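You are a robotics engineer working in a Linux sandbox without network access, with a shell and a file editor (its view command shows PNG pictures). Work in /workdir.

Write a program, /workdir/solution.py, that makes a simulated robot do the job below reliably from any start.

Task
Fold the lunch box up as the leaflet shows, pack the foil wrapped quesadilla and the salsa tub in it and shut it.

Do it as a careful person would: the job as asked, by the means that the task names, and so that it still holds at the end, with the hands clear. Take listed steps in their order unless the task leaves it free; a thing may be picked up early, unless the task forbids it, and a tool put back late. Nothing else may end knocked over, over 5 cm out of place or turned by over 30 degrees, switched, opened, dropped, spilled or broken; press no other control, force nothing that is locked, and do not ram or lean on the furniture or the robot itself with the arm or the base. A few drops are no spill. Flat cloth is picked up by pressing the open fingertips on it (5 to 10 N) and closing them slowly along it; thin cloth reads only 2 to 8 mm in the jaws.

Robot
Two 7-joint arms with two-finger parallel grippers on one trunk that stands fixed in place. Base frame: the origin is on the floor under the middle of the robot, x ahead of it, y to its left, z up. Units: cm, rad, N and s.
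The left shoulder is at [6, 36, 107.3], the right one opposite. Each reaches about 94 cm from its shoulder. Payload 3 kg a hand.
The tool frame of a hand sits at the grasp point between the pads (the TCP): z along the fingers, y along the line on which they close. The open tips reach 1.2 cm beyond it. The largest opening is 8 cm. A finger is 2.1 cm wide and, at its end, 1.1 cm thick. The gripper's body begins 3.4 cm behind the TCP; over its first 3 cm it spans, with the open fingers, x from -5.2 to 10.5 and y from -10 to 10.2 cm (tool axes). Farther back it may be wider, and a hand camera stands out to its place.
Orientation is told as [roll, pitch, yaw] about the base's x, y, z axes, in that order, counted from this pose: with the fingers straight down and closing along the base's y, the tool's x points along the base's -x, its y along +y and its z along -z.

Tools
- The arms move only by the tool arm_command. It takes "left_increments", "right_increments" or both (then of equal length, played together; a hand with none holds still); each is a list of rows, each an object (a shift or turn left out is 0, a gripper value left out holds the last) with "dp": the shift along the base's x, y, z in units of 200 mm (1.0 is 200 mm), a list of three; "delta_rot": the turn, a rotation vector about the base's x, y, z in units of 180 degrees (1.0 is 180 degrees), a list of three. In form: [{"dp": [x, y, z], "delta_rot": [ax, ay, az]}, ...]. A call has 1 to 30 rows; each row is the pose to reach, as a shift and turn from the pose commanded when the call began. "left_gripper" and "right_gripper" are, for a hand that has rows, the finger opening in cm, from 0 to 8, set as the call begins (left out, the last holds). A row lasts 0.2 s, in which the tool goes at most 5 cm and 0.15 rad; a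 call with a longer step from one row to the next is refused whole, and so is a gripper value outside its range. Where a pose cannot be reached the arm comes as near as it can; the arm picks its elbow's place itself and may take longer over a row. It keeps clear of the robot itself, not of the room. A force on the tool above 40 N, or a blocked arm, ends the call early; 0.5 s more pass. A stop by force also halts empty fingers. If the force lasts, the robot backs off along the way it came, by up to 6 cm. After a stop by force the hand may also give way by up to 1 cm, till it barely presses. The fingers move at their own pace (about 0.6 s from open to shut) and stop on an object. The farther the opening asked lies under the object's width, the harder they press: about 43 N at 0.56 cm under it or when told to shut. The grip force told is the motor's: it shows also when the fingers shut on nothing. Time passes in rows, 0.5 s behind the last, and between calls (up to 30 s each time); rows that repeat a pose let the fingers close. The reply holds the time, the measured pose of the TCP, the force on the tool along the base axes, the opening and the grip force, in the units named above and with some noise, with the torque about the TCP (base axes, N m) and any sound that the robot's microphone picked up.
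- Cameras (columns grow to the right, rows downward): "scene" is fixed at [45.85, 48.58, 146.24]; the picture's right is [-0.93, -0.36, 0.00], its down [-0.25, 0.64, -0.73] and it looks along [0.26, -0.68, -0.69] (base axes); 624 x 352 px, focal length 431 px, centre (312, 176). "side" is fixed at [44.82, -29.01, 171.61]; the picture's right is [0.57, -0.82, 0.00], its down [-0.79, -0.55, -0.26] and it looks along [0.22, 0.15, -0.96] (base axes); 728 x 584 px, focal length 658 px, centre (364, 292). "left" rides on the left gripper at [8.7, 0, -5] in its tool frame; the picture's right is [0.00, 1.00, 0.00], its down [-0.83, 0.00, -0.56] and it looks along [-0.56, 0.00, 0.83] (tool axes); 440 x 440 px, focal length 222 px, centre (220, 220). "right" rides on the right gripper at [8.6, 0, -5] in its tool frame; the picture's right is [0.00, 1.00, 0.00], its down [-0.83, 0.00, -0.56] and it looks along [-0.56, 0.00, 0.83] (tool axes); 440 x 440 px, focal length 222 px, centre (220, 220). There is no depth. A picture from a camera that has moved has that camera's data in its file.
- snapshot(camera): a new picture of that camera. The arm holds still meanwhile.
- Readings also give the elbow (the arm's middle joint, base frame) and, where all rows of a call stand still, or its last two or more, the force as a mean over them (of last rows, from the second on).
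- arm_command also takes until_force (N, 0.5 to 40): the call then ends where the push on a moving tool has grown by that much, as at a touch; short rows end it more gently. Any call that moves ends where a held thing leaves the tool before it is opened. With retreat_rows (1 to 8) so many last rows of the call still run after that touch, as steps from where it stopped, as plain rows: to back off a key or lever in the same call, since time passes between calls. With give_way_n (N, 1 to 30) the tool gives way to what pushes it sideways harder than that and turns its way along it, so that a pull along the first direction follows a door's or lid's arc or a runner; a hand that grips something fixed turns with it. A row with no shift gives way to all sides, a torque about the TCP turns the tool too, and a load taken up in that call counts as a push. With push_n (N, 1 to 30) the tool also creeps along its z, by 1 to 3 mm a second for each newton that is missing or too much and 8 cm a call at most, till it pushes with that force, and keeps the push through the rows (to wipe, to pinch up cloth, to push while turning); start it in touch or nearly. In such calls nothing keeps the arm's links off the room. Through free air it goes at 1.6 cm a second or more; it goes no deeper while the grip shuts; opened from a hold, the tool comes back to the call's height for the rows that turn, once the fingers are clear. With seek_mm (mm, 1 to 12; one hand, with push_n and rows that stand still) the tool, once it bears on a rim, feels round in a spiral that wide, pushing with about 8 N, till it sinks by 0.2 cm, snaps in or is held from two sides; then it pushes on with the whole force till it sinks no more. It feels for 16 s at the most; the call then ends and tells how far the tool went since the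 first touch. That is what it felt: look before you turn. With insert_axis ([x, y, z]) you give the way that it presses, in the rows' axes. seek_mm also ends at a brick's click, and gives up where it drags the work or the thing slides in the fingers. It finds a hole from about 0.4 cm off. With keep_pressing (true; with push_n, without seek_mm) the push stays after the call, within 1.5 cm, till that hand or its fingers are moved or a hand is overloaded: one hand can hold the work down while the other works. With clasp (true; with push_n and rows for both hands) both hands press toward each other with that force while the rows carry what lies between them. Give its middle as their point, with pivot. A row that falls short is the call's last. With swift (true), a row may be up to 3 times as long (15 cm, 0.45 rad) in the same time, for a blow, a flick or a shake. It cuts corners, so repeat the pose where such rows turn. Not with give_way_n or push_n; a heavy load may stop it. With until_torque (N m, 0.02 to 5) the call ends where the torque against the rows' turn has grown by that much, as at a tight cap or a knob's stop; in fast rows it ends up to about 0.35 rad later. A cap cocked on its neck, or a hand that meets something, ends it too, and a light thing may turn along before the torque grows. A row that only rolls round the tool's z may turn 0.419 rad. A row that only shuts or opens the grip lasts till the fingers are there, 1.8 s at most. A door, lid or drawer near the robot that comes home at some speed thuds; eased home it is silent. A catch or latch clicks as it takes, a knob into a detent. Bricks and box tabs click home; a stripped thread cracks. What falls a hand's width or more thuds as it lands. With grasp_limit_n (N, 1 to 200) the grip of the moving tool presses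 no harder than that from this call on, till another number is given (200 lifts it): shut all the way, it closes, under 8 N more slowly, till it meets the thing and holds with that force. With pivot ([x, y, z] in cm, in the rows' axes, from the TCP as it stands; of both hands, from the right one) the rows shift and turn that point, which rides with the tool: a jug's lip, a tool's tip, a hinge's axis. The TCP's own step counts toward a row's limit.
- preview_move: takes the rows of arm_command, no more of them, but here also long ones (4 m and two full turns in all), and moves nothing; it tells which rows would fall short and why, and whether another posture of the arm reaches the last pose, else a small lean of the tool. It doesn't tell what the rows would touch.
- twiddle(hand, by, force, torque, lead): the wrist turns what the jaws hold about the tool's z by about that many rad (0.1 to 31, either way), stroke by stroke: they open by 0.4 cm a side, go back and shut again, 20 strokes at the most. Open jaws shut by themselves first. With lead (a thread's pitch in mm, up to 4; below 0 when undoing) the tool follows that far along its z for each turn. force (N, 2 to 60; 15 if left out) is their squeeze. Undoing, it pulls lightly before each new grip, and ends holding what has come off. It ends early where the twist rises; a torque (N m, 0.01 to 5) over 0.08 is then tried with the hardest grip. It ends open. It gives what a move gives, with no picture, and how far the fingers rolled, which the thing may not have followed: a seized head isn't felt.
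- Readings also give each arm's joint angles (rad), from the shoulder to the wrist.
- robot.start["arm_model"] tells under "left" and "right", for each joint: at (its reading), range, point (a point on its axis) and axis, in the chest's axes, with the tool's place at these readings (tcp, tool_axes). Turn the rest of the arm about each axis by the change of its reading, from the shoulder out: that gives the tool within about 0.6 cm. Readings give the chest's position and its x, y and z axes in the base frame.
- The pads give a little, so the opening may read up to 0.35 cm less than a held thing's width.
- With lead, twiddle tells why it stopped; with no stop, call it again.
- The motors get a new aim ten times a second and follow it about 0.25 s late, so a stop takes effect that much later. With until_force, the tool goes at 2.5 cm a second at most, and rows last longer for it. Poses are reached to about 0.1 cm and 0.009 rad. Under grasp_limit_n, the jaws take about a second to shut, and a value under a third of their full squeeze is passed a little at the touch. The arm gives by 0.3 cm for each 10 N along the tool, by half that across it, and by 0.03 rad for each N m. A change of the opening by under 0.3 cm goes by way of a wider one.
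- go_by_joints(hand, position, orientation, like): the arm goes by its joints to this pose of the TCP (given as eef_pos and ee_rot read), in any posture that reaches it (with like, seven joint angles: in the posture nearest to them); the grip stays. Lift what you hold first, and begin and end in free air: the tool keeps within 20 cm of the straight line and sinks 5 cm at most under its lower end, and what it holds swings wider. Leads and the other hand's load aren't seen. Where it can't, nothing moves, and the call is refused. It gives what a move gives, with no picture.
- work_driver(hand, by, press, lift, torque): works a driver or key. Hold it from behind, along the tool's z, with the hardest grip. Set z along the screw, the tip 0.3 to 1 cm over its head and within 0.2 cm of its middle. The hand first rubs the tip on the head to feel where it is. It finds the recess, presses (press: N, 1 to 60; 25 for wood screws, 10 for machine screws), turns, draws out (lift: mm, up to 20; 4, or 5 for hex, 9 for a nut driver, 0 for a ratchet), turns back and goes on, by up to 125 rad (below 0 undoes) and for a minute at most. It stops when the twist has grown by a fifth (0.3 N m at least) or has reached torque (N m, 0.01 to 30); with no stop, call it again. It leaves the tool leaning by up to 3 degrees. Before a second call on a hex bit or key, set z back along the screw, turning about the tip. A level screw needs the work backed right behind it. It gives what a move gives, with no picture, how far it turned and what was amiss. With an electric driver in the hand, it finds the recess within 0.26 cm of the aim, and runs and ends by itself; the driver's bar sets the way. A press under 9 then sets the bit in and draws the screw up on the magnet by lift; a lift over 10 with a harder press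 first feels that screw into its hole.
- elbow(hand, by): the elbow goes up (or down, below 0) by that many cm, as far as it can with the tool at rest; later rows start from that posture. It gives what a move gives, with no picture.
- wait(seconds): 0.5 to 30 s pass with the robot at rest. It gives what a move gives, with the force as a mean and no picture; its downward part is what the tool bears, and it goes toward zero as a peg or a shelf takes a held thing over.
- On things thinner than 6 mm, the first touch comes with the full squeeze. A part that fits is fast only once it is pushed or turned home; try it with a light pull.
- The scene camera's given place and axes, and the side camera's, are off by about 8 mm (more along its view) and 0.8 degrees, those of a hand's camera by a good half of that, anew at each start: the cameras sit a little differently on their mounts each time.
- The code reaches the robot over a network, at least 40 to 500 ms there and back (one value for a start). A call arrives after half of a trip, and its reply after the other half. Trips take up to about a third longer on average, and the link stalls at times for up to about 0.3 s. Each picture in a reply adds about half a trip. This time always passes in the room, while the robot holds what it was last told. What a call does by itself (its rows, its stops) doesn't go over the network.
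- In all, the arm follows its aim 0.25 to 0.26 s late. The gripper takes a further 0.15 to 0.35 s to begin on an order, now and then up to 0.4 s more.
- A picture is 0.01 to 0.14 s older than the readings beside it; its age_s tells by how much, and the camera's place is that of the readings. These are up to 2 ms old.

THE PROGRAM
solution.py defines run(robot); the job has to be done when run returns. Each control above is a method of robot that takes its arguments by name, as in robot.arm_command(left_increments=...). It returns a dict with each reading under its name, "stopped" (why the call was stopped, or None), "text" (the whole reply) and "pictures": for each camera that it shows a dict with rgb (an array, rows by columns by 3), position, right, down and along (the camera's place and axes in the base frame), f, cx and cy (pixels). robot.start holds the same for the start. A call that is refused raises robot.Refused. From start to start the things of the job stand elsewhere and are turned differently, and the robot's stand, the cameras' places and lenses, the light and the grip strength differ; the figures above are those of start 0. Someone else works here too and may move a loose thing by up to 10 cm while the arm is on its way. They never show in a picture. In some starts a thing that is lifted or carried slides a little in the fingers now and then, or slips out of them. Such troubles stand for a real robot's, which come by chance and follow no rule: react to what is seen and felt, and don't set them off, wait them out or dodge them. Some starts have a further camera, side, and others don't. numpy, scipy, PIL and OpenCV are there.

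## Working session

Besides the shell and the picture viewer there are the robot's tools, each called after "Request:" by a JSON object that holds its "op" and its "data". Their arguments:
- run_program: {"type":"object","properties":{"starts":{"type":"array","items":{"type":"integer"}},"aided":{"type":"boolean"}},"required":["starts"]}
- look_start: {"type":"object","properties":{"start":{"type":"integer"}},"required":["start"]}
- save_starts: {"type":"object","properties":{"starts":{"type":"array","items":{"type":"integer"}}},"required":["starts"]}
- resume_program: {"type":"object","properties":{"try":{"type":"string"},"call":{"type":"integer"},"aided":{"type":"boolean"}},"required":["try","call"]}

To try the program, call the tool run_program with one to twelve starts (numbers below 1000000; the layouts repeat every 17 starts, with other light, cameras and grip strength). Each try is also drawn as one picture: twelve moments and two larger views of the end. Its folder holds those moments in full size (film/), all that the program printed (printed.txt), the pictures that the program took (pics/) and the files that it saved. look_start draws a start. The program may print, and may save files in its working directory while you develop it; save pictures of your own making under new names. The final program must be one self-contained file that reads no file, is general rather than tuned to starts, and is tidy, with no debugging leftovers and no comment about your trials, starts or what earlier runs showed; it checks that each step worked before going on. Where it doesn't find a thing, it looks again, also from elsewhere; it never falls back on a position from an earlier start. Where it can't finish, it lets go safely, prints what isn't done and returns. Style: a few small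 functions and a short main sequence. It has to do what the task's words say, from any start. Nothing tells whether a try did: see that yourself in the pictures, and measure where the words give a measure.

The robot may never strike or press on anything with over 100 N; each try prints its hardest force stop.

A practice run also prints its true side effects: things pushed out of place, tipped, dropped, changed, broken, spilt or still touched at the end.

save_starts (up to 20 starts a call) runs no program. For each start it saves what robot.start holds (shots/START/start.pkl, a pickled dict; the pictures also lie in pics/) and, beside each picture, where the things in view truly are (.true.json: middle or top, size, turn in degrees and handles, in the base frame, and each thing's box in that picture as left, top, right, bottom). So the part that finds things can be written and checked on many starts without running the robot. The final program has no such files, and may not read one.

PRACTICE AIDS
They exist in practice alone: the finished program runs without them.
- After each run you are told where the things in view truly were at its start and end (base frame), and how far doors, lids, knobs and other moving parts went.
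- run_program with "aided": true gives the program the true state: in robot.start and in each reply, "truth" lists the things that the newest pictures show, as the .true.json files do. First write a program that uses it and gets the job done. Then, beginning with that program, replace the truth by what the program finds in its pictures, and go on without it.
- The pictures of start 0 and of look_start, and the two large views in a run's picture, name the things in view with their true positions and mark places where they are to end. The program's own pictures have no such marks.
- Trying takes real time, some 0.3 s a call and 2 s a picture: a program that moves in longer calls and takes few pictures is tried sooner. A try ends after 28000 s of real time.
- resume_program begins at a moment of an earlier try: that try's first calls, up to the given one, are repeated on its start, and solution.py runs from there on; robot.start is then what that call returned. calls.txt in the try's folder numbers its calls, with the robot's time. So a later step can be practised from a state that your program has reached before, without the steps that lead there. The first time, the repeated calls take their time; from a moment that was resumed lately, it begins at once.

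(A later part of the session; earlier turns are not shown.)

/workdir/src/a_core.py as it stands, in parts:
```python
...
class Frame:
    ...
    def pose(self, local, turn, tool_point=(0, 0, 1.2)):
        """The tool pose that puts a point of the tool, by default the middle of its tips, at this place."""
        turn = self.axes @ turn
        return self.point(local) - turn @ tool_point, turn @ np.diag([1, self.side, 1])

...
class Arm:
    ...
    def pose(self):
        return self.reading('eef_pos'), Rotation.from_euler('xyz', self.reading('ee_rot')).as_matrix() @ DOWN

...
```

```bash
cd /workdir; cat > st.sh <<'E'
#!/bin/bash
# st.sh RUN STEP [grep pattern]: that step's log, compact
sed -n "/^== $2 /,/^== $(($2+1)) /p" /workdir/runs/$1/log.txt | grep -E "${3:-.}" | sed -E "${4:-}" | sed -E 's/\?//g; s/the commanded pose.*//' | cut -c1-230
E
chmod +x st.sh; for s in 1 3 9; do echo "### $s"; ./st.sh 091_start$s 8 'lock_right_side:(10|11|13|1[7-9])|roll_in:1[346]|click_home|STOP|FAIL' 's/ (LFE|LBE|LLW|RBE|RFE)=[0-9-]+\??//g' | head -36; done
```

```text
### 1
[309] lock_right_side:10 l[9.0 2.3 6.2] F[0.5 1.4 0.4] g6.23 | BW=89 FW=89 ROW=44 RWT=3 @54.0,-9.7,-93
[310] lock_right_side:10 l[8.9 2.4 6.2] F[0.4 2.2 0.3] g6.25 r[3.6 -5.2 4.3] F[1.8 -1.1 -0.4] g0.25 | BW=89 FW=89 ROW=44 RWT=3 @53.9,-9.7,-93
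[311] lock_right_side:11 l[8.9 2.5 5.0] F[1.2 -0.6 12.8] g6.24 | BW=88 FW=92 ROW=44 RWT=3 @53.8,-9.8,-93
[314] lock_right_side:13 l[8.9 2.5 4.8] F[1.4 2.1 15.5] g6.22 r[3.8 -5.1 24.2] F[0.2 0.4 -0.6] g2.47 | BW=88 FW=93 ROW=44 RWT=3 @53.8,-9.8,-93
[315] lock_right_side:13 l[8.9 2.5 4.8] F[0.5 1.2 14.7] g6.21 r[15.0 3.0 24.2] F[-0.8 -0.0 0.4] g2.47 | BW=88 FW=93 ROW=44 RWT=3 @53.8,-9.8,-93
[316] lock_right_side:13 l[8.9 2.5 4.8] F[0.5 1.2 14.7] g6.21 | BW=88 FW=93 ROW=44 RWT=3 @53.8,-9.8,-93
   FIT lock_right_side:13 lunch box q=0.92 err [-0.08  0.08 -0.02] -0.7 prior [0.03 0.25] front 95/93 back 89/88 right side 47/44
[321] roll_in:13 l[8.9 2.5 4.8] F[0.8 -0.4 15.0] g6.23 r[7.9 -0.4 4.5] F[-2.4 0.7 3.1] g4.98 | BW=87 FW=92 RIW=64 ROW=90 RWT=69 @53.7,-9.8,-94
[322] roll_in:14 l[8.9 2.5 4.8] F[1.2 0.0 16.0] g6.23 r[7.9 -0.5 3.2] F[-0.7 0.3 1.4] g5.00 | BW=87 FW=92 RIW=79 ROW=90 RWT=68 @53.7,-9.8,-94
[323] roll_in:16 l[8.9 2.5 4.8] F[1.7 0.6 15.0] g6.22 r[7.9 -0.5 3.1] F[-2.4 -0.5 -0.5] g3.21 | BW=87 FW=92 RIW=91 ROW=89 RWT=69 @53.7,-9.8,-94
[324] roll_in:16 l[9.0 2.5 4.8] F[0.1 0.8 14.7] g6.22 r[7.8 -0.5 3.2] F[-1.0 -0.2 -0.7] g1.22 | BW=87 FW=92 RIW=106 ROW=90 RWT=69 @53.7,-9.9,-94 tilt1
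[325] lock_right_side:17 l[9.0 2.5 4.9] F[-0.0 1.1 4.3] g5.80 r[7.8 -0.7 3.1] F[-0.5 0.1 -0.2] g2.83 | BW=87 FW=92 RIW=97 ROW=88 RWT=64 @53.7,-9.9,-93
[326] lock_right_side:18 l[9.0 2.6 5.0] F[0.1 -0.0 1.0] g5.80 r[7.9 -0.5 3.1] F[0.3 0.2 0.6] g1.25 | BW=87 FW=84 RIW=111 ROW=90 RWT=63 @53.5,-9.8,-93
[327] click_home:4 l[9.0 3.2 5.0] F[0.3 0.9 0.4] g5.80 r[7.8 -0.6 2.3] F[0.8 -1.6 0.4] g1.51 | BW=87 FW=79 RIW=113 ROW=90 RWT=59 @53.3,-9.9,-91
[328] click_home:4 r[7.8 -0.6 2.3] F[1.5 -1.0 0.1] g1.38 | BW=83 FW=80 RIW=116 ROW=90 RWT=58 @53.4,-9.8,-91
[329] click_home:5 l[8.9 3.0 5.0] F[2.0 1.5 0.2] g5.85 r[8.0 -0.7 2.4] F[2.0 -2.2 0.3] g0.98 | BW=84 FW=80 RIW=120 ROW=90 RWT=59 @53.5,-9.7,-91
[330] click_home:6 l[8.9 3.0 5.0] F[2.5 1.2 -0.5] g5.80 r[8.0 -0.5 1.9] F[7.2 -8.2 26.9] g0.98 | BW=85 FW=81 RIW=114 ROW=90 RWT=65 @53.5,-9.7,-91
[331] click_home:7 l[8.8 2.9 5.0] F[0.9 0.5 0.2] g5.80 r[8.0 -0.4 2.2] F[-0.2 -1.7 2.7] g2.96 | BW=86 FW=81 RIW=103 ROW=90 RWT=64 @53.5,-9.7,-92
[332] click_home:10 l[9.3 3.4 5.0] F[-0.0 0.2 -0.3] g5.81 r[7.2 -0.4 2.3] F[-0.8 -0.2 0.4] g2.96 | BW=86 FW=80 RIW=100 ROW=89 RWT=57 @53.2,-10.3,-90
[333] click_home:11 l[9.4 3.5 5.2] F[-1.4 0.8 0.0] g5.81 | BW=80 FW=78 RIW=100 ROW=89 RWT=57 @53.2,-10.4,-90
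[334] click_home:12 r[7.7 -0.5 2.3] F[1.4 -1.4 1.3] g1.65 | BW=80 FW=79 RIW=114 ROW=90 RWT=56 @53.4,-10.0,-91
[335] click_home:4 r[7.8 -0.6 2.3] F[1.1 0.3 7.8] g1.43 | BW=80 FW=80 RIW=118 ROW=90 RWT=56 @53.3,-9.9,-91
[336] click_home:4 | BW=80 FW=80 RIW=119 ROW=90 RWT=54 @53.2,-9.9,-91
   STOP stopped in row 1 (right hand): the held thing left the tool; 
[337] click_home:5 l[8.9 3.1 5.2] F[1.2 2.1 0.3] g5.83 r[8.0 -0.5 2.3] F[0.6 -2.3 1.2] g0.93 | BW=82 FW=80 RIW=121 ROW=90 RWT=58 @53.3,-9.7,-92
[338] click_home:6 l[8.9 3.1 5.2] F[0.8 1.7 -0.3] g5.81 r[8.0 -0.4 2.0] F[2.9 -7.2 26.9] g0.91 | BW=84 FW=81 RIW=116 ROW=90 RWT=64 @53.3,-9.7,-92
[339] click_home:7 l[8.9 3.1 5.2] F[0.6 0.4 0.3] g5.81 r[8.0 -0.4 2.2] F[0.2 -1.7 4.4] g2.99 | BW=84 FW=81 RIW=104 ROW=90 RWT=63 @53.3,-9.7,-92
[340] click_home:10 r[7.1 -0.4 2.4] F[0.2 0.2 1.1] g3.03 | BW=84 FW=78 RIW=101 ROW=89 RWT=55 @53.0,-10.7,-90
[341] click_home:11 l[9.8 3.7 5.4] F[-0.2 0.1 0.4] g5.81 | BW=84 FW=78 RIW=101 ROW=89 RWT=54 @53.0,-10.7,-90
[342] click_home:12 l[9.2 3.6 5.4] F[0.6 2.1 0.2] g5.84 r[7.7 -0.6 2.5] F[1.4 -2.0 0.4] g1.72 | BW=84 FW=78 RIW=115 ROW=90 RWT=54 @53.1,-10.1,-90 tilt1
[343] click_home:4 l[9.0 3.7 5.4] F[-0.1 0.1 -0.3] g5.80 r[7.8 -0.5 2.4] F[0.8 -0.1 6.7] g1.54 | BW=79 FW=79 RIW=122 ROW=90 RWT=50 @53.0,-9.9,-90
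[344] click_home:4 r[7.8 -0.5 2.3] F[1.8 -4.3 9.8] g1.48 | BW=80 FW=80 RIW=121 ROW=90 RWT=51 @53.1,-9.9,-90
[345] click_home:5 l[8.9 3.4 5.4] F[2.6 2.8 -0.4] g5.86 r[8.0 -0.4 2.3] F[2.0 -2.0 7.2] g0.98 | BW=80 FW=80 RIW=122 ROW=90 RWT=57 @53.2,-9.7,-91
[346] click_home:6 l[8.8 3.5 5.5] F[1.1 2.7 0.6] g5.85 r[8.0 -0.5 2.1] F[4.6 -6.5 27.9] g0.97 | BW=81 FW=81 RIW=119 ROW=90 RWT=61 @53.2,-9.7,-90
[347] click_home:7 l[8.8 3.3 5.4] F[1.1 0.6 -1.3] g5.79 r[8.0 -0.4 2.2] F[1.2 -1.5 2.1] g3.04 | BW=81 FW=81 RIW=109 ROW=90 RWT=58 @53.2,-9.7,-91
[348] click_home:10 r[7.1 -0.5 2.6] F[-0.1 0.0 0.7] g3.08 | BW=78 FW=78 RIW=102 ROW=89 RWT=54 @53.0,-10.5,-89
### 3
[246] lock_right_side:10 l[9.1 2.9 6.2] F[1.5 0.3 -0.1] g6.21 r[3.6 -5.3 4.3] F[0.1 -0.2 6.2] g0.24 | BW=84 FW=90 ROW=45 RWT=2 @54.1,-9.8,-93
[247] lock_right_side:10 l[9.0 2.4 6.2] F[0.5 0.5 0.3] g6.22 r[3.5 -5.3 4.3] F[1.3 -1.6 7.9] g0.24 | BW=88 FW=90 ROW=44 RWT=2 @54.1,-9.8,-93
[248] lock_right_side:11 l[8.9 2.6 4.8] F[0.0 0.7 13.9] g6.22 r[3.5 -5.1 4.3] F[1.5 1.4 4.4] g0.25 | BW=86 FW=92 ROW=43 RWT=2 @54.0,-9.8,-93
[251] lock_right_side:13 l[8.9 2.6 4.7] F[0.4 2.1 14.5] g6.22 r[3.9 -5.3 23.8] F[0.5 -0.2 -0.5] g2.45 | BW=86 FW=93 ROW=43 RWT=2 @54.0,-9.8,-93
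[252] lock_right_side:13 l[8.9 2.6 4.7] F[-0.4 1.9 13.8] g6.18 r[14.9 2.8 24.2] F[0.1 0.0 0.0] g2.45 | BW=86 FW=93 ROW=43 RWT=2 @54.0,-9.8,-93
[253] lock_right_side:13 l[8.9 2.6 4.7] F[-0.4 1.9 13.8] g6.18 | BW=86 FW=93 ROW=43 RWT=2 @54.0,-9.8,-93
   FIT lock_right_side:13 lunch box q=0.92 err [-0.06  0.13 -0.01] -0.8 prior [-0.04  0.27] front 94/93 back 88/86 right side 46/43
[258] roll_in:13 l[8.9 2.7 4.7] F[-0.1 0.5 15.2] g6.22 r[7.9 -0.7 4.4] F[-2.8 1.2 2.5] g5.00 | BW=86 FW=92 RIW=65 ROW=90 RWT=69 @53.9,-9.8,-93
[259] roll_in:14 l[8.9 2.7 4.7] F[0.5 -0.1 15.7] g6.22 r[7.9 -0.6 3.2] F[-0.9 -0.1 0.6] g4.99 | BW=86 FW=92 RIW=79 ROW=90 RWT=69 @53.9,-9.8,-93
[260] roll_in:16 l[9.0 2.7 4.7] F[0.6 0.8 15.1] g6.22 r[7.7 -0.5 3.1] F[-1.8 -0.9 -0.3] g3.19 | BW=86 FW=92 RIW=90 ROW=89 RWT=69 @53.9,-9.9,-93 tilt1
[261] roll_in:16 l[9.0 2.7 4.7] F[0.8 0.2 15.4] g6.22 r[7.8 -0.5 3.1] F[-1.0 -0.6 -0.7] g1.46 | BW=86 FW=92 LOW=2 RIW=103 ROW=89 RWT=70 @53.9,-9.9,-93 tilt1
[262] lock_right_side:17 l[9.1 2.6 4.8] F[-0.7 0.8 3.1] g5.80 | BW=86 FW=92 RIW=103 ROW=89 RWT=70 @53.9,-9.9,-93 tilt1
[263] lock_right_side:18 l[9.2 2.6 4.8] F[-0.2 0.4 0.6] g5.84 | BW=86 FW=92 RIW=103 ROW=89 RWT=70 @53.8,-9.9,-93 tilt1
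[264] click_home:4 r[7.8 -0.4 2.5] F[0.4 -0.2 1.0] g1.45 | BW=86 FW=86 RIW=105 ROW=89 RWT=68 @53.7,-9.9,-93
[265] click_home:4 r[7.8 -0.4 2.3] F[-0.4 0.2 2.1] g1.46 | BW=86 FW=86 RIW=106 ROW=90 RWT=68 @53.7,-9.9,-93
[266] click_home:5 r[8.0 -0.4 2.3] F[1.3 -0.4 -0.8] g0.98 | BW=86 FW=85 RIW=111 ROW=90 RWT=69 @53.7,-9.7,-93
[267] click_home:6 l[8.9 2.9 4.9] F[-0.0 1.5 1.0] g5.80 r[7.9 -0.4 1.8] F[3.2 -9.2 29.1] g1.03 | BW=86 FW=85 RIW=90 ROW=90 RWT=91 @53.7,-9.7,-92 heard: click, click
[268] click_home:7 r[8.0 -0.2 2.0] F[-0.6 0.5 -0.2] g2.99 | BW=86 FW=85 RIW=90 ROW=89 RWT=90 @53.7,-9.7,-93
[269] click_home:13 r[8.0 -0.2 8.7] F[0.5 -0.2 -0.5] g2.99 | BW=86 FW=85 RIW=90 ROW=89 RWT=90 @53.6,-9.7,-93
### 9
[258] lock_right_side:10 l[9.0 2.4 6.3] F[0.6 1.8 0.7] g6.26 | BW=89 FW=89 ROW=44 RWT=4 @54.1,-10.0,-93
[259] lock_right_side:10 l[8.9 2.3 6.2] F[1.1 3.2 1.7] g6.23 r[3.5 -5.3 4.3] F[1.7 -2.3 0.8] g0.24 | BW=90 FW=90 ROW=44 RWT=4 @54.1,-10.0,-93
[260] lock_right_side:11 l[8.9 2.5 5.1] F[0.9 0.7 13.1] g6.28 | BW=89 FW=91 ROW=44 RWT=4 @54.0,-10.0,-93
[263] lock_right_side:13 l[8.9 2.5 4.9] F[2.7 -0.4 15.4] g6.25 r[3.9 -5.0 24.4] F[-0.7 0.9 0.1] g2.56 | BW=87 FW=93 ROW=44 RWT=4 @53.9,-10.0,-94
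[264] lock_right_side:13 l[8.9 2.5 4.8] F[1.5 1.3 14.3] g6.25 r[14.9 3.1 24.2] F[-0.2 -1.0 0.4] g2.56 | BW=87 FW=93 ROW=44 RWT=4 @53.9,-10.0,-94
[265] lock_right_side:13 l[8.9 2.5 4.8] F[1.5 1.3 14.3] g6.25 | BW=87 FW=93 ROW=44 RWT=4 @53.9,-10.0,-94
   FIT lock_right_side:13 lunch box q=0.87 err [ 0.   -0.02 -0.02] 0.1 prior [0.05 0.23] front 95/93 back 89/87 right side 47/44
[270] roll_in:13 l[8.9 2.5 4.8] F[-0.0 1.4 15.8] g6.25 r[8.1 -0.6 4.5] F[-2.7 1.0 1.6] g5.11 | BW=87 FW=93 RIW=66 ROW=90 RWT=68 @53.8,-10.0,-94
[271] roll_in:14 l[8.9 2.5 4.8] F[-0.9 1.6 15.7] g6.25 r[8.1 -0.6 3.2] F[-0.3 0.6 1.1] g5.08 | BW=87 FW=92 RIW=81 ROW=90 RWT=68 @53.8,-10.0,-94
[272] roll_in:16 l[9.0 2.5 4.8] F[-0.4 0.3 14.9] g6.25 r[8.0 -0.6 3.2] F[-2.0 -1.5 0.4] g3.19 | BW=87 FW=92 RIW=93 ROW=89 RWT=69 @53.8,-10.1,-94
[273] roll_in:16 l[9.0 2.5 4.8] F[2.2 0.7 15.0] g6.25 r[8.0 -0.6 3.2] F[-1.9 0.4 -1.4] g1.38 | BW=87 FW=92 RIW=106 ROW=90 RWT=70 @53.8,-10.1,-94 tilt1
[274] lock_right_side:17 l[9.1 2.4 4.9] F[-0.7 -1.4 3.1] g5.85 | BW=87 FW=92 RIW=106 ROW=90 RWT=69 @53.8,-10.2,-94 tilt1
[275] lock_right_side:18 l[9.3 2.8 5.0] F[-0.0 -0.6 1.0] g5.85 r[7.8 -0.6 3.2] F[0.6 0.7 0.0] g1.38 | BW=87 FW=85 RIW=105 ROW=89 RWT=68 @53.7,-10.3,-93 tilt1
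[276] click_home:4 l[9.3 2.8 5.1] F[-1.0 0.2 1.8] g5.86 r[7.8 -0.7 2.5] F[0.0 -0.4 2.6] g1.38 | BW=87 FW=82 RIW=107 ROW=90 RWT=67 @53.7,-10.3,-93
[277] click_home:4 r[7.8 -0.7 2.3] F[2.1 -1.0 1.6] g1.42 | BW=87 FW=82 RIW=107 ROW=90 RWT=67 @53.7,-10.2,-93
[278] click_home:5 r[7.4 -0.7 2.3] F[-0.1 -0.6 1.8] g2.28 | BW=87 FW=80 RIW=103 ROW=89 RWT=61 @53.4,-10.5,-91
   STOP stopped in row 3 (right hand): the held thing left the tool; 
[279] click_home:6 r[8.0 -0.7 1.9] F[4.9 -8.2 28.5] g0.96 | BW=87 FW=81 RIW=113 ROW=90 RWT=67 @53.6,-10.0,-92
[280] click_home:7 r[8.0 -0.6 2.2] F[0.4 -0.9 4.6] g2.98 | BW=87 FW=81 RIW=103 ROW=90 RWT=64 @53.6,-10.0,-92
[281] click_home:10 r[7.7 -0.7 2.3] F[-0.7 -0.1 3.1] g2.98 | BW=87 FW=80 RIW=101 ROW=89 RWT=62 @53.3,-10.2,-91
[282] click_home:11 l[9.2 3.6 5.2] F[-0.3 -0.6 0.2] g5.83 | BW=87 FW=80 RIW=101 ROW=89 RWT=61 @53.2,-10.3,-91
[283] click_home:12 r[7.8 -0.8 2.3] F[1.7 -1.4 3.6] g1.56 | BW=87 FW=80 RIW=111 ROW=90 RWT=62 @53.3,-10.2,-91
[284] click_home:4 r[7.8 -0.6 2.2] F[-1.5 0.9 6.9] g1.48 | BW=87 FW=80 RIW=112 ROW=90 RWT=61 @53.2,-10.2,-92
[285] click_home:4 r[7.8 -0.7 2.2] F[1.3 -3.9 8.0] g1.47 | BW=87 FW=80 RIW=112 ROW=90 RWT=61 @53.3,-10.2,-91
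[286] click_home:5 l[9.0 3.4 5.2] F[0.1 0.2 -1.0] g5.83 r[8.0 -0.6 2.3] F[-1.4 -2.3 7.0] g2.40 | BW=81 FW=81 RIW=112 ROW=90 RWT=58 @53.4,-10.0,-92
   STOP stopped in row 3 (right hand): the held thing left the tool; 
[287] click_home:6 l[9.1 3.3 5.3] F[0.2 1.2 -0.2] g5.83 r[7.9 -0.6 1.9] F[5.5 -7.8 26.3] g0.96 | BW=81 FW=81 RIW=115 ROW=90 RWT=65 @53.4,-10.1,-92
[288] click_home:7 r[8.0 -0.5 2.2] F[0.0 -0.6 3.9] g2.97 | BW=81 FW=81 RIW=104 ROW=90 RWT=64 @53.4,-10.1,-92
[289] click_home:10 r[7.2 -0.6 2.3] F[-1.5 -0.2 1.3] g2.97 | BW=81 FW=79 RIW=100 ROW=89 RWT=57 @53.2,-10.8,-91
[290] click_home:11 l[9.8 3.7 5.4] F[-0.1 0.6 0.1] g5.83 | BW=81 FW=78 RIW=100 ROW=89 RWT=56 @53.2,-10.9,-91
[291] click_home:12 l[9.5 3.5 5.5] F[1.8 2.0 -0.4] g5.84 r[7.6 -0.5 2.4] F[1.8 -2.3 0.3] g1.72 | BW=81 FW=79 RIW=113 ROW=90 RWT=56 @53.3,-10.4,-92
[292] click_home:4 l[9.5 3.5 5.5] F[1.1 2.5 -0.3] g5.84 r[7.7 -0.5 2.3] F[2.3 -3.2 5.5] g1.63 | BW=81 FW=79 RIW=114 ROW=90 RWT=56 @53.3,-10.4,-92
[293] click_home:4 l[9.4 3.5 5.4] F[1.5 2.7 1.2] g5.85 r[7.8 -0.4 2.3] F[3.8 -1.3 7.2] g1.49 | BW=81 FW=80 RIW=117 ROW=90 RWT=55 @53.3,-10.2,-92
[294] click_home:5 l[9.1 3.4 5.5] F[2.3 1.9 0.0] g5.85 r[8.0 -0.4 2.3] F[4.0 -3.9 5.7] g1.02 | BW=80 FW=80 RIW=122 ROW=90 RWT=57 @53.3,-10.0,-92
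[295] click_home:6 l[9.0 3.4 5.5] F[1.2 2.2 -0.2] g5.85 r[8.0 -0.6 2.0] F[5.1 -7.2 26.7] g1.01 | BW=81 FW=81 RIW=118 ROW=90 RWT=62 @53.4,-10.0,-91
[296] click_home:7 l[8.9 3.5 5.4] F[-0.5 0.5 -1.0] g5.83 r[8.0 -0.6 2.2] F[0.7 0.1 5.9] g3.02 | BW=81 FW=81 RIW=106 ROW=90 RWT=62 @53.4,-9.9,-91
```

```bash
cd /workdir; grep -l "clamp up" runs/*/log.txt runs/*/printed.txt 2>/dev/null; grep -l -i "click" runs/0[0-7]*/log.txt 2>/dev/null | head -30; for s in 2 7 13; do echo "### $s"; ./st.sh 091_start$s 8 'lock_right_side:(1[7-9])|click_home:[56] |STOP|FAIL' 's/ (LFE|LBE|LLW|RBE|RFE)=[0-9-]+\??//g' | head -36; done
```

```text
runs/072_start14/log.txt
runs/073_start14/log.txt
runs/073_start14/log.txt
runs/077_start14/log.txt
### 2
[241] lock_right_side:17 l[9.1 3.3 4.7] F[0.0 0.1 -0.8] g5.82 | BW=86 FW=81 RIW=105 ROW=89 RWT=68 @53.5,-10.4,-91 tilt1
[242] lock_right_side:18 l[9.1 3.3 5.0] F[-0.2 -0.1 0.4] g5.83 | BW=86 FW=81 RIW=105 ROW=89 RWT=68 @53.5,-10.4,-91
[244] click_home:5 l[9.1 3.1 5.0] F[-0.2 0.5 -0.8] g5.84 r[8.0 -0.4 2.4] F[0.1 -1.2 0.4] g0.94 | BW=86 FW=81 RIW=113 ROW=90 RWT=67 @53.6,-10.3,-92
[245] click_home:6 l[8.9 3.2 5.0] F[0.2 0.5 0.6] g5.83 r[8.0 -0.4 1.9] F[1.2 -6.9 25.7] g0.96 | BW=86 FW=82 RIW=105 ROW=90 RWT=75 @53.6,-10.2,-91 tilt1
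[252] click_home:5 r[8.0 -0.3 2.2] F[-0.2 0.3 -0.4] g0.96 | BW=82 FW=82 RIW=108 ROW=90 RWT=73 @53.4,-10.4,-92
[253] click_home:6 r[7.9 -0.2 1.8] F[4.9 -8.7 29.1] g0.98 | BW=83 FW=83 RIW=100 ROW=90 RWT=80 @53.4,-10.4,-92 heard: click, click
### 7
[224] lock_right_side:17 l[9.1 2.5 4.9] F[-0.4 1.5 4.9] g5.79 | BW=87 FW=92 RIW=105 ROW=89 RWT=69 @53.8,-10.1,-93 tilt1
[225] lock_right_side:18 l[9.2 2.8 5.0] F[0.3 0.4 1.4] g5.79 r[7.8 -0.5 3.2] F[-0.5 -0.1 0.0] g1.42 | BW=87 FW=87 RIW=106 ROW=89 RWT=67 @53.6,-10.2,-92 tilt1
[228] click_home:5 r[8.1 -0.4 2.3] F[0.8 -0.6 0.5] g0.92 | BW=87 FW=82 RIW=112 ROW=90 RWT=68 @53.5,-10.0,-93
[229] click_home:6 r[8.0 -0.5 1.8] F[4.0 -4.8 24.4] g0.96 | BW=87 FW=83 RIW=100 ROW=90 RWT=80 @53.5,-10.0,-92 heard: click, click
### 13
[259] lock_right_side:17 l[9.0 2.5 4.8] F[-0.2 1.6 4.6] g5.76 | BW=86 FW=92 RIW=103 ROW=89 RWT=70 @54.0,-9.9,-94 tilt1
[260] lock_right_side:18 l[9.1 2.7 4.8] F[-0.0 -0.2 1.8] g5.76 | BW=86 FW=92 RIW=103 ROW=89 RWT=70 @53.9,-10.0,-93 tilt1
[263] click_home:5 l[8.9 2.8 4.9] F[1.3 1.1 2.3] g5.76 r[8.0 -0.5 2.3] F[1.5 -1.3 0.5] g0.90 | BW=86 FW=86 RIW=111 ROW=90 RWT=69 @53.9,-9.7,-93
[264] click_home:6 l[8.9 2.7 4.9] F[2.2 2.4 1.5] g5.76 r[8.0 -0.5 2.0] F[3.8 -8.3 27.3] g0.91 | BW=86 FW=86 RIW=100 ROW=90 RWT=80 @53.9,-9.7,-93 heard: click, click
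```

```bash
cd /workdir; tail -22 runs/072_start14/log.txt | cut -c1-200; echo; tail -22 runs/073_start14/log.txt | cut -c1-200; cat dev/e18.py | tail -22; python3 - <<'E'
from PIL import Image
import glob
print(glob.glob('/workdir/runs/091_start3/*')[:8]); print(sorted(glob.glob('/workdir/runs/091_start3/film/*')))
E
```

```text
closer [ 7.84 -0.82  3.17] [-1.8  0.1 -1. ] g 1.39 gf 0.9 [89.5, 67.8, 106.1, 91.7, 90.0] 
pinch [ 8.02 -0.91  2.34] [-1.3  -0.22 -0.7 ] g 0.91 gf 3.5 [90.1, 66.7, 113.2, 91.7, 89.7] 
push [ 8.04 -0.95  1.83] [ 3.5 -1.6 27.1] g 0.94 gf 5.1 [89.9, 70.8, 109.1, 91.7, 89.7] 
dither [ 8.02 -0.95  1.82] [ 0.9 -9.5 26.5] g 0.95 gf 5.1 [89.8, 71.2, 108.6, 91.7, 89.7] 
dither [ 8.   -0.86  1.82] [ 3.  -0.7 30.6] g 0.99 gf 5.4 [89.9, 71.2, 108.6, 91.7, 89.7] 
dither [ 8.   -0.85  1.83] [ 2.6 -4.2 29.4] g 0.99 gf 6.3 [89.8, 71.3, 108.2, 91.7, 89.7] 
clamp up [ 8.01 -0.84  1.83] [ 5.3  3.4 27.6] g 0.92 gf 5.2 [89.8, 71.4, 108.5, 91.7, 89.7] 
clamp up [ 8.01 -0.83  1.83] [ 3.2  6.1 26.9] g 0.92 gf 4.9 [89.8, 71.3, 108.6, 91.7, 89.6] 
clamp up [ 8.01 -0.83  1.83] [ 5.   5.3 25.8] g 0.92 gf 5.0 [89.9, 71.2, 108.7, 91.7, 89.6] 
push [ 8.   -0.84  1.82] [ 3.6 -5.1 29.4] g 0.92 gf 5.2 [89.8, 71.3, 108.6, 91.7, 89.6] 
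   STOP stopped in row 4 (right hand): the force on the tool passed its limit at 44 N (the readings are from after the stop); the commanded pose is now the measured one
end [ 7.97 -0.87  2.05] [0.11 0.5  9.3 ] g 0.92 gf 5.2 [89.9, 70.5, 109.1, 91.7, 89.5] stopped in row 4 (right hand): the force on the tool passed its limit at 44 N (the readings are from after the st

closer [ 7.83 -0.82  3.15] [-1.7 -0.2 -1.3] L 4.9 g 1.39 gf 0.8 [89.5, 67.8, 106.2, 91.7, 90.0] 
clamp up [ 7.81 -0.79  2.33] [-0.3  0.3  0. ] L 0.7 g 1.38 gf 1.1 [89.6, 66.0, 107.9, 87.4, 88.5] 
pinch [ 7.99 -0.94  2.33] [-0.69  0.31  0.1 ] L 0.8 g 0.94 gf 4.2 [90.1, 67.5, 112.4, 87.4, 88.2] 
push [ 7.98 -0.86  1.83] [ 3.5  -5.66 29.  ] L -0.2 g 0.94 gf 5.6 [90.0, 90.9, 89.7, 87.0, 88.1] heard: click, click
pinch [ 7.99 -0.94  1.95] [0.1 1.2 8.2] L 1.3 g 0.93 gf 3.9 [89.8, 90.6, 90.0, 87.2, 88.0] 
push [ 7.98 -0.91  1.86] [ 2.4 -3.  28.9] L -0.1 g 0.93 gf 4.1 [89.9, 90.6, 90.0, 87.2, 88.0] 
clamp up [ 8.1  -0.95  1.95] [-1.3 -1.1 10.9] L 1.0 g 1.44 gf 0.1 [89.4, 89.4, 89.8, 87.1, 88.0] 
clamp up [ 8.1  -0.95  1.96] [-1.2 -0.7  9.9] L -0.6 g 1.44 gf 0.0 [89.4, 89.4, 89.8, 87.1, 88.0] 
clamp up [ 8.1  -0.95  1.96] [-0.9  0.1 10.8] L 0.2 g 1.44 gf 0.1 [89.4, 89.4, 89.8, 87.1, 88.0] 
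clamp up [ 8.1  -0.95  1.96] [-1.3  0.5 10.3] L 0.0 g 1.44 gf 0.0 [89.4, 89.4, 89.8, 87.1, 88.0] 
clamp up [ 8.1  -0.94  1.96] [-1.2 -0.6  9.5] L 0.6 g 1.44 gf 0.0 [89.4, 89.4, 89.8, 87.1, 88.0] 
clamp up [ 8.1  -0.94  1.95] [-0.3 -1.  11.4] L 0.4 g 1.44 gf 0.0 [89.4, 89.4, 89.8, 87.1, 88.0] 
clamp up [ 8.1  -0.94  1.96] [-0.6 -0.2 10.2] L 0.1 g 1.44 gf 0.0 [89.4, 89.4, 89.8, 87.1, 88.0] 
clamp up [ 8.1  -0.94  1.96] [-0.8 -0.9  9.8] L -0.3 g 1.44 gf 0.0 [89.4, 89.4, 89.8, 87.1, 88.0] 
pinch [ 8.01 -0.94  1.95] [-1.1  0.1 10.2] L -0.1 g 0.95 gf 3.9 [89.5, 89.8, 90.8, 87.1, 88.0] 
push [ 8.03 -0.93  1.85] [ 0.1 -2.9 28.6] L -0.3 g 0.95 gf 3.9 [89.5, 89.9, 90.6, 87.1, 88.0] 
open [ 8.03 -0.95  2.  ] [ 0.7 -0.5  1.6] L -0.3 g 3.04 gf 0.0 [89.4, 89.0, 90.2, 87.1, 88.0] 
def run(robot):
    g = Rig(robot)
    try:
        g.log('start'); B = truebox(g); roll_over(g, 'right', B, 2)
    except Halt: say([l for l in g.r['text'].split('\n') if 'lean' in l])
['/workdir/runs/091_start3/look287.pkl', '/workdir/runs/091_start3/state10.txt', '/workdir/runs/091_start3/look276.pkl', '/workdir/runs/091_start3/fit058_sals.pkl', '/workdir/runs/091_start3/look444.pkl', '/workdir/runs/091_start3/look397.pkl', '/workdir/runs/091_start3/log.txt', '/workdir/runs/091_start3/fit350_lunc.pkl']
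['/workdir/runs/091_start3/film/00_0s.png', '/workdir/runs/091_start3/film/01_28s.png', '/workdir/runs/091_start3/film/02_67s.png', '/workdir/runs/091_start3/film/03_89s.png', '/workdir/runs/091_start3/film/04_118s.png', '/workdir/runs/091_start3/film/05_152s.png', '/workdir/runs/091_start3/film/06_224s.png', '/workdir/runs/091_start3/film/07_278s.png', '/workdir/runs/091_start3/film/08_349s.png', '/workdir/runs/091_start3/film/09_434s.png', '/workdir/runs/091_start3/film/10_603s.png', '/workdir/runs/091_start3/film/11_701s.png']
```

```bash
cd /workdir; for s in 3 13 2; do echo "### $s"; ./st.sh 091_start$s 15 'shut_lid|close|STOP|FAIL|recover' 's/ (LFE|LBE|RBE|RFE|LOW|ROW)=[0-9-]+\??//g' | tail -n +4 | head -24; done
```

```text
### 3
[423] shut_lid:3 | BW=86 FW=87 LIW=88 LLW=172 LWT=91 LID=3 RIW=90 RLW=103 RWT=89 @48.5,-5.1,-87
   FIT shut_lid:3 lunch box q=0.95 err [ 0.05  0.24 -0.01] -0.0 prior [-0.42 -0.28] lid 2/3
[424] shut_lid:6 r[14.7 1.0 24.2] F[-0.1 0.3 -1.1] g3.49 | BW=86 FW=87 LIW=88 LLW=172 LWT=91 LID=3 RIW=90 RLW=103 RWT=89 @48.5,-5.1,-87
[425] shut_lid:6 r[1.3 11.1 23.5] F[-0.1 -0.2 -0.5] g3.49 | BW=86 FW=87 LIW=88 LLW=172 LWT=91 LID=3 RIW=90 RLW=103 RWT=89 @48.6,-5.2,-86
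[426] shut_lid:6 r[1.3 11.3 18.6] F[-1.2 -0.2 0.3] g3.49 | BW=86 FW=87 LIW=88 LLW=172 LWT=91 LID=3 RIW=90 RLW=103 RWT=89 @48.6,-5.2,-86
[427] shut_lid:7 r[1.1 5.4 14.9] F[0.4 -0.9 5.2] g3.55 | BW=86 FW=87 LIW=88 LLW=172 LWT=91 LID=4 RIW=90 RLW=103 RWT=89 TF=110 @48.5,-5.0,-88
[430] shut_lid:16 l[15.7 -1.1 11.4] F[-0.6 -0.5 0.9] g5.05 r[1.1 5.4 14.9] F[0.4 -0.7 4.0] g3.55 | BW=86 FW=87 LIW=88 LLW=103 LWT=91 LID=4 RIW=90 RLW=103 RWT=89 TF=110 @48.5,-5.0,-88
[431] shut_lid:17 r[1.1 5.4 14.9] F[0.4 -0.7 4.0] g3.55 | BW=86 FW=87 LIW=88 LLW=103 LWT=91 LID=4 RIW=90 RLW=103 RWT=89 TF=110 @48.5,-5.0,-88
   FIT shut_lid:17 lunch box q=0.63 err [ 0.63  0.31 -0.01] -0.4 prior [0.14 0.24]
[432] shut_lid:18 l[8.6 -0.8 8.3] F[-0.4 -0.3 0.4] g5.05 r[1.1 5.4 14.9] F[-0.5 0.3 4.1] g3.55 | BW=86 FW=87 LIW=88 LLW=103 LWT=91 LID=4 RIW=90 RLW=103 RWT=89 TF=110 @48.5,-5.0,-88
[433] shut_lid:19 l[8.5 -0.7 7.2] F[0.9 0.9 -0.6] g5.05 r[1.1 5.4 14.9] F[-0.2 -0.2 4.3] g3.55 | BW=86 FW=87 LIW=88 LLW=103 LWT=91 LID=4 RIW=90 RLW=103 RWT=89 TF=110 @48.5,-5.0,-88
[434] shut_lid:19 l[8.5 -0.6 7.1] F[-0.1 -0.6 0.0] g5.05 r[1.1 5.4 14.9] F[-0.4 0.3 3.5] g3.55 | BW=86 FW=87 LIW=88 LLW=103 LWT=91 LID=4 RIW=90 RLW=103 RWT=89 TF=110 @48.5,-5.0,-88
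[435] shut_lid:20 l[8.4 -0.6 6.5] F[0.4 -1.3 10.7] g5.04 r[1.1 5.4 14.9] F[-0.3 -1.2 3.9] g3.55 | BW=86 FW=87 LIW=87 LLW=103 LWT=93 LID=4 RIW=90 RLW=103 RWT=89 TF=110 @48.5,-5.0,-88
[436] close:1 l[8.5 -0.6 6.5] F[1.4 -1.4 11.9] g5.04 r[1.7 -1.4 11.0] F[1.4 -0.8 11.1] g3.62 | BW=86 FW=87 LIW=86 LLW=121 LWT=95 LID=47 RIW=90 RLW=103 RWT=89 TF=116 @48.5,-5.0,-88
[437] shut_lid:23 l[16.6 -0.6 9.1] F[0.1 0.1 -0.4] g5.05 r[1.7 -1.6 10.7] F[1.3 -2.7 3.9] g3.61 | BW=89 FW=87 LIW=86 LLW=103 LWT=95 LID=50 RIW=90 RLW=103 RWT=89 TF=116 @48.6,-5.0,-88
[438] close:1 l[16.7 -1.3 9.1] F[-0.2 -0.1 -0.9] g5.05 r[1.7 -3.3 7.4] F[-0.9 -0.4 -0.7] g3.49 | BW=89 FW=87 LIW=86 LLW=103 LWT=94 LID=84 RIW=90 RLW=103 RWT=89 TF=93 @49.0,-5.1,-89
   STOP stopped in row 10 (right hand): the held thing left the tool; 
[439] close:1 l[16.7 -1.3 9.1] F[1.0 -0.2 -0.2] g5.05 r[1.6 -3.2 7.4] F[3.5 -3.0 21.0] g3.46 | BW=89 FW=87 LIW=86 LLW=103 LWT=94 LID=85 RIW=90 RLW=103 RWT=89 TF=92 @49.0,-5.1,-89
[440] shut_lid:25 r[1.7 -3.4 7.9] F[-0.2 -0.7 -0.1] g3.54 | BW=89 FW=87 LIW=86 LLW=103 LWT=94 LID=84 RIW=90 RLW=103 RWT=89 TF=93 @49.0,-5.1,-89
[441] shut_lid:25 r[1.6 -3.3 16.0] F[-0.7 0.0 0.4] g3.54 | BW=89 FW=87 LIW=86 LLW=103 LWT=94 LID=84 RIW=90 RLW=103 RWT=89 TF=93 @49.0,-5.1,-89
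[442] shut_lid:26 l[16.7 -1.3 9.1] F[0.9 0.8 0.2] g5.05 r[1.7 -3.2 24.4] F[0.0 0.3 -0.5] g3.54 | BW=89 FW=87 LIW=86 LLW=103 LWT=94 LID=84 RIW=90 RLW=103 RWT=89 TF=93 @49.0,-5.1,-89
[443] shut_lid:26 r[15.6 1.6 24.2] F[0.7 -0.0 1.0] g3.54 | BW=89 FW=87 LIW=86 LLW=103 LWT=94 LID=84 RIW=90 RLW=103 RWT=89 TF=93 @49.0,-5.1,-89
[444] shut_lid:26 | BW=89 FW=87 LIW=86 LLW=103 LWT=94 LID=84 RIW=90 RLW=103 RWT=89 TF=93 @49.0,-5.1,-89
   FIT shut_lid:26 lunch box q=0.94 err [ 0.04  0.05 -0.01] 0.6 prior [ 0.52 -0.18] lid 86/84 tuck 90/93
### 13
[417] shut_lid:3 | BW=86 FW=86 LIW=89 LLW=172 LWT=90 LID=3 RIW=100 RLW=103 RWT=79 @48.6,-5.3,-87
   FIT shut_lid:3 lunch box q=0.93 err [-0.09  0.22 -0.03] -0.2 prior [-0.36 -0.32] lid 2/3
[418] shut_lid:6 r[14.7 0.9 24.1] F[0.0 0.4 -0.6] g3.50 | BW=86 FW=86 LIW=89 LLW=172 LWT=90 LID=3 RIW=100 RLW=103 RWT=79 @48.6,-5.3,-87
[419] shut_lid:6 r[1.0 11.1 23.5] F[0.3 0.5 -0.1] g3.50 | BW=86 FW=86 LIW=89 LLW=172 LWT=90 LID=3 RIW=100 RLW=103 RWT=79 @48.7,-5.4,-87
[420] shut_lid:6 r[1.3 11.1 18.5] F[-0.2 -0.4 0.3] g3.50 | BW=86 FW=86 LIW=89 LLW=172 LWT=90 LID=3 RIW=100 RLW=103 RWT=79 @48.7,-5.3,-86
[421] shut_lid:7 l[6.0 5.4 12.0] F[-0.7 -1.1 -0.6] g0.54 r[1.0 5.3 14.8] F[-0.8 -0.4 4.6] g3.52 | BW=86 FW=86 LIW=89 LLW=172 LWT=90 LID=4 RIW=100 RLW=103 RWT=79 TF=111 @48.7,-5.3,-88
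[424] shut_lid:16 l[16.1 -1.0 11.2] F[-0.7 0.2 0.1] g4.98 r[1.0 5.3 14.8] F[0.1 -1.0 3.6] g3.53 | BW=86 FW=86 LIW=89 LLW=103 LWT=90 LID=5 RIW=100 RLW=103 RWT=79 TF=112 @48.7,-5.3,-88
[425] shut_lid:17 r[1.0 5.3 14.8] F[0.1 -1.0 3.6] g3.53 | BW=86 FW=86 LIW=89 LLW=103 LWT=90 LID=5 RIW=100 RLW=103 RWT=79 TF=112 @48.7,-5.3,-88
   FIT shut_lid:17 lunch box q=0.73 err [ 0.3   0.08 -0.03] 0.5 prior [-0.09  0.12]
[426] shut_lid:18 l[9.0 -1.0 8.2] F[-0.1 -0.4 -0.4] g4.98 r[1.0 5.3 14.8] F[-1.5 0.2 3.8] g3.53 | BW=86 FW=86 LIW=89 LLW=103 LWT=90 LID=5 RIW=100 RLW=103 RWT=79 TF=112 @48.7,-5.3,-88
[427] shut_lid:19 l[8.9 -1.0 7.1] F[-0.5 -0.2 -0.5] g4.98 r[1.0 5.3 14.8] F[-0.0 -0.5 3.4] g3.53 | BW=86 FW=86 LIW=89 LLW=103 LWT=90 LID=5 RIW=100 RLW=103 RWT=79 TF=112 @48.7,-5.3,-88
[428] shut_lid:20 l[8.7 -0.9 6.6] F[-0.3 0.3 12.3] g4.98 r[1.0 5.3 14.8] F[0.1 -0.8 3.2] g3.53 | BW=86 FW=86 LIW=89 LLW=103 LWT=90 LID=5 RIW=100 RLW=103 RWT=79 TF=112 @48.7,-5.3,-88
[429] close:1 l[8.7 -0.9 6.6] F[-0.7 -1.5 10.6] g4.98 r[1.5 -1.7 10.9] F[-1.5 -0.6 4.9] g3.58 | BW=86 FW=86 LIW=89 LLW=103 LWT=90 LID=46 RIW=100 RLW=103 RWT=79 TF=118 @48.7,-5.3,-88
[430] shut_lid:23 l[16.9 -1.1 9.1] F[0.0 -0.4 -0.5] g4.98 r[1.5 -1.7 10.9] F[0.6 -2.7 5.2] g3.57 | BW=92 FW=86 LIW=89 LLW=103 LWT=90 LID=46 RIW=100 RLW=103 RWT=79 TF=118 @48.7,-5.3,-88
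[431] close:1 l[16.9 -1.5 9.0] F[0.7 0.2 0.7] g4.98 r[1.4 -3.4 7.5] F[-0.8 -0.7 2.5] g3.44 | BW=91 FW=86 LIW=89 LLW=103 LWT=90 LID=82 RIW=100 RLW=103 RWT=79 TF=95 @49.2,-5.3,-88
   STOP stopped in row 11 (right hand): the held thing left the tool; 
[432] shut_lid:25 r[1.5 -3.4 8.9] F[0.2 0.4 -0.7] g3.46 | BW=91 FW=86 LIW=89 LLW=103 LWT=90 LID=82 RIW=100 RLW=103 RWT=79 TF=95 @49.2,-5.3,-88
[433] shut_lid:25 r[1.5 -3.3 17.0] F[-0.6 0.6 0.1] g3.46 | BW=91 FW=86 LIW=89 LLW=103 LWT=90 LID=82 RIW=100 RLW=103 RWT=79 TF=95 @49.2,-5.3,-88
[434] shut_lid:26 r[1.4 -3.4 24.1] F[-0.6 0.5 0.2] g3.46 | BW=91 FW=86 LIW=89 LLW=103 LWT=90 LID=82 RIW=100 RLW=103 RWT=79 TF=95 @49.2,-5.3,-88
[435] shut_lid:26 l[16.9 -1.6 9.0] F[-1.1 0.7 -0.1] g4.98 r[15.4 1.0 24.1] F[-0.1 -0.3 -0.1] g3.46 | BW=91 FW=86 LIW=89 LLW=103 LWT=90 LID=82 RIW=100 RLW=103 RWT=79 TF=95 @49.2,-5.3,-88
[436] shut_lid:26 | BW=91 FW=86 LIW=89 LLW=103 LWT=90 LID=82 RIW=100 RLW=103 RWT=79 TF=95 @49.2,-5.3,-88
   FIT shut_lid:26 lunch box q=0.81 err [-0.08 -0.15 -0.03] 1.5 prior [ 0.28 -0.42] lid 129/82 tuck 88/95
### 2
[409] shut_lid:3 | BW=84 FW=86 LIW=93 LLW=172 LWT=86 LID=5 RIW=100 RLW=103 RWT=79 @48.2,-5.2,-87
   FIT shut_lid:3 lunch box q=0.95 err [ 0.23  0.12 -0.02] -0.4 prior [-0.22  0.04] lid 4/5
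[410] shut_lid:6 r[14.8 1.3 24.2] F[-0.4 0.1 -0.1] g3.45 | BW=84 FW=86 LIW=93 LLW=172 LWT=86 LID=5 RIW=100 RLW=103 RWT=79 @48.2,-5.2,-87
[411] shut_lid:6 r[1.3 11.0 23.4] F[0.5 -0.0 1.1] g3.45 | BW=84 FW=86 LIW=93 LLW=172 LWT=86 LID=5 RIW=100 RLW=103 RWT=79 @48.3,-5.3,-87
[412] shut_lid:6 r[1.4 11.1 18.7] F[0.6 -0.5 1.1] g3.45 | BW=84 FW=86 LIW=93 LLW=172 LWT=86 LID=5 RIW=100 RLW=103 RWT=79 @48.3,-5.3,-87
[413] shut_lid:7 r[1.3 5.3 14.9] F[0.3 -0.2 4.2] g3.52 | BW=84 FW=86 LIW=93 LLW=172 LWT=86 LID=6 RIW=100 RLW=103 RWT=79 TF=108 @48.2,-5.2,-88
[416] shut_lid:16 l[15.7 -1.0 11.3] F[0.2 0.4 0.2] g5.01 r[1.4 5.3 14.9] F[-0.2 -0.5 2.7] g3.51 | BW=84 FW=86 LIW=93 LLW=103 LWT=86 LID=5 RIW=100 RLW=103 RWT=79 TF=108 @48.2,-5.2,-88
[417] shut_lid:17 r[1.4 5.3 14.9] F[-0.2 -0.5 2.7] g3.51 | BW=84 FW=86 LIW=93 LLW=103 LWT=86 LID=5 RIW=100 RLW=103 RWT=79 TF=108 @48.2,-5.2,-88
   FIT shut_lid:17 lunch box q=0.48 err [ 0.19  0.13 -0.02] 0.7 prior [0.23 0.13]
   FAILED check:2 the box is not as expected
[418] recover:5 l[15.7 -1.0 11.3] F[0.4 0.7 0.2] g5.01 r[1.3 5.3 14.9] F[-0.5 -0.4 3.5] g3.51 | BW=84 FW=86 LIW=93 LLW=103 LWT=86 LID=5 RIW=100 RLW=103 RWT=79 TF=108 @48.2,-5.2,-88
[419] recover:6 l[15.7 -1.1 12.3] F[-0.2 -0.0 0.0] g5.01 r[1.3 5.3 14.9] F[-0.0 -0.6 3.2] g3.51 | BW=84 FW=86 LIW=93 LLW=103 LWT=86 LID=5 RIW=100 RLW=103 RWT=79 TF=108 @48.2,-5.2,-88
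[420] recover:7 l[21.9 -1.3 13.4] F[0.0 -0.2 -0.5] g5.01 r[1.3 5.3 14.9] F[-0.1 -0.7 2.4] g3.52 | BW=84 FW=86 LIW=93 LLW=103 LWT=86 LID=5 RIW=100 RLW=103 RWT=79 TF=108 @48.2,-5.2,-88
[421] recover:8 l[21.7 -1.3 24.1] F[0.5 0.0 1.1] g5.01 r[1.4 5.4 14.8] F[1.3 -0.0 2.0] g3.51 | BW=84 FW=86 LIW=93 LLW=103 LWT=86 LID=5 RIW=100 RLW=103 RWT=79 TF=109 @48.2,-5.2,-88
[422] recover:5 l[21.7 -1.3 24.0] F[-0.2 -0.1 -0.1] g5.01 r[1.4 5.4 14.8] F[0.1 -0.3 4.4] g3.51 | BW=84 FW=86 LIW=93 LLW=103 LWT=86 LID=5 RIW=100 RLW=103 RWT=79 TF=109 @48.2,-5.2,-88
[423] recover:6 r[1.3 5.4 15.9] F[1.0 -0.0 0.8] g3.50 | BW=84 FW=86 LIW=93 LLW=103 LWT=86 LID=5 RIW=100 RLW=103 RWT=79 TF=90 @48.2,-5.2,-88
[424] recover:7 r[2.2 8.2 20.8] F[-0.0 -1.3 -0.8] g3.50 | BW=84 FW=86 LIW=93 LLW=103 LWT=86 RIW=100 RLW=103 RWT=79 TF=64 @48.2,-5.2,-88
[425] recover:8 l[21.7 -1.2 24.0] F[-0.5 -0.5 0.5] g5.01 r[2.1 8.3 24.0] F[0.3 0.4 -0.5] g3.50 | BW=84 FW=86 LIW=93 LLW=103 LWT=86 RIW=100 RLW=103 RWT=79 TF=64 @48.2,-5.2,-88
   FIT recover:12 lunch box q=0.91 err [ 0.05  0.08 -0.02] 0.1 prior [0.01 0.2 ] back 82/84
[444] shut_lid:3 l[14.1 2.3 29.2] F[-0.2 -0.4 0.1] g7.98 r[15.2 1.6 24.2] F[0.0 0.4 0.1] g7.98 | BW=84 FW=86 LIW=93 LLW=103 LWT=86 RIW=100 RLW=103 RWT=79 TF=64 @48.2,-5.2,-88
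[445] shut_lid:3 | BW=84 FW=86 LIW=93 LLW=103 LWT=86 RIW=100 RLW=103 RWT=79 TF=64 @48.2,-5.2,-88
   FIT shut_lid:3 lunch box q=0.94 err [ 0.13  0.11 -0.02] -0.4 prior [0.05 0.08] lid 4/1
[446] shut_lid:6 r[15.1 1.5 24.2] F[0.3 0.4 0.4] g3.51 | BW=84 FW=86 LIW=93 LLW=103 LWT=86 RIW=100 RLW=103 RWT=79 TF=64 @48.2,-5.2,-88
[447] shut_lid:6 r[1.4 11.1 23.4] F[-0.4 0.5 0.4] g3.51 | BW=84 FW=86 LIW=93 LLW=103 LWT=86 RIW=100 RLW=103 RWT=79 TF=64 @48.2,-5.2,-88
```

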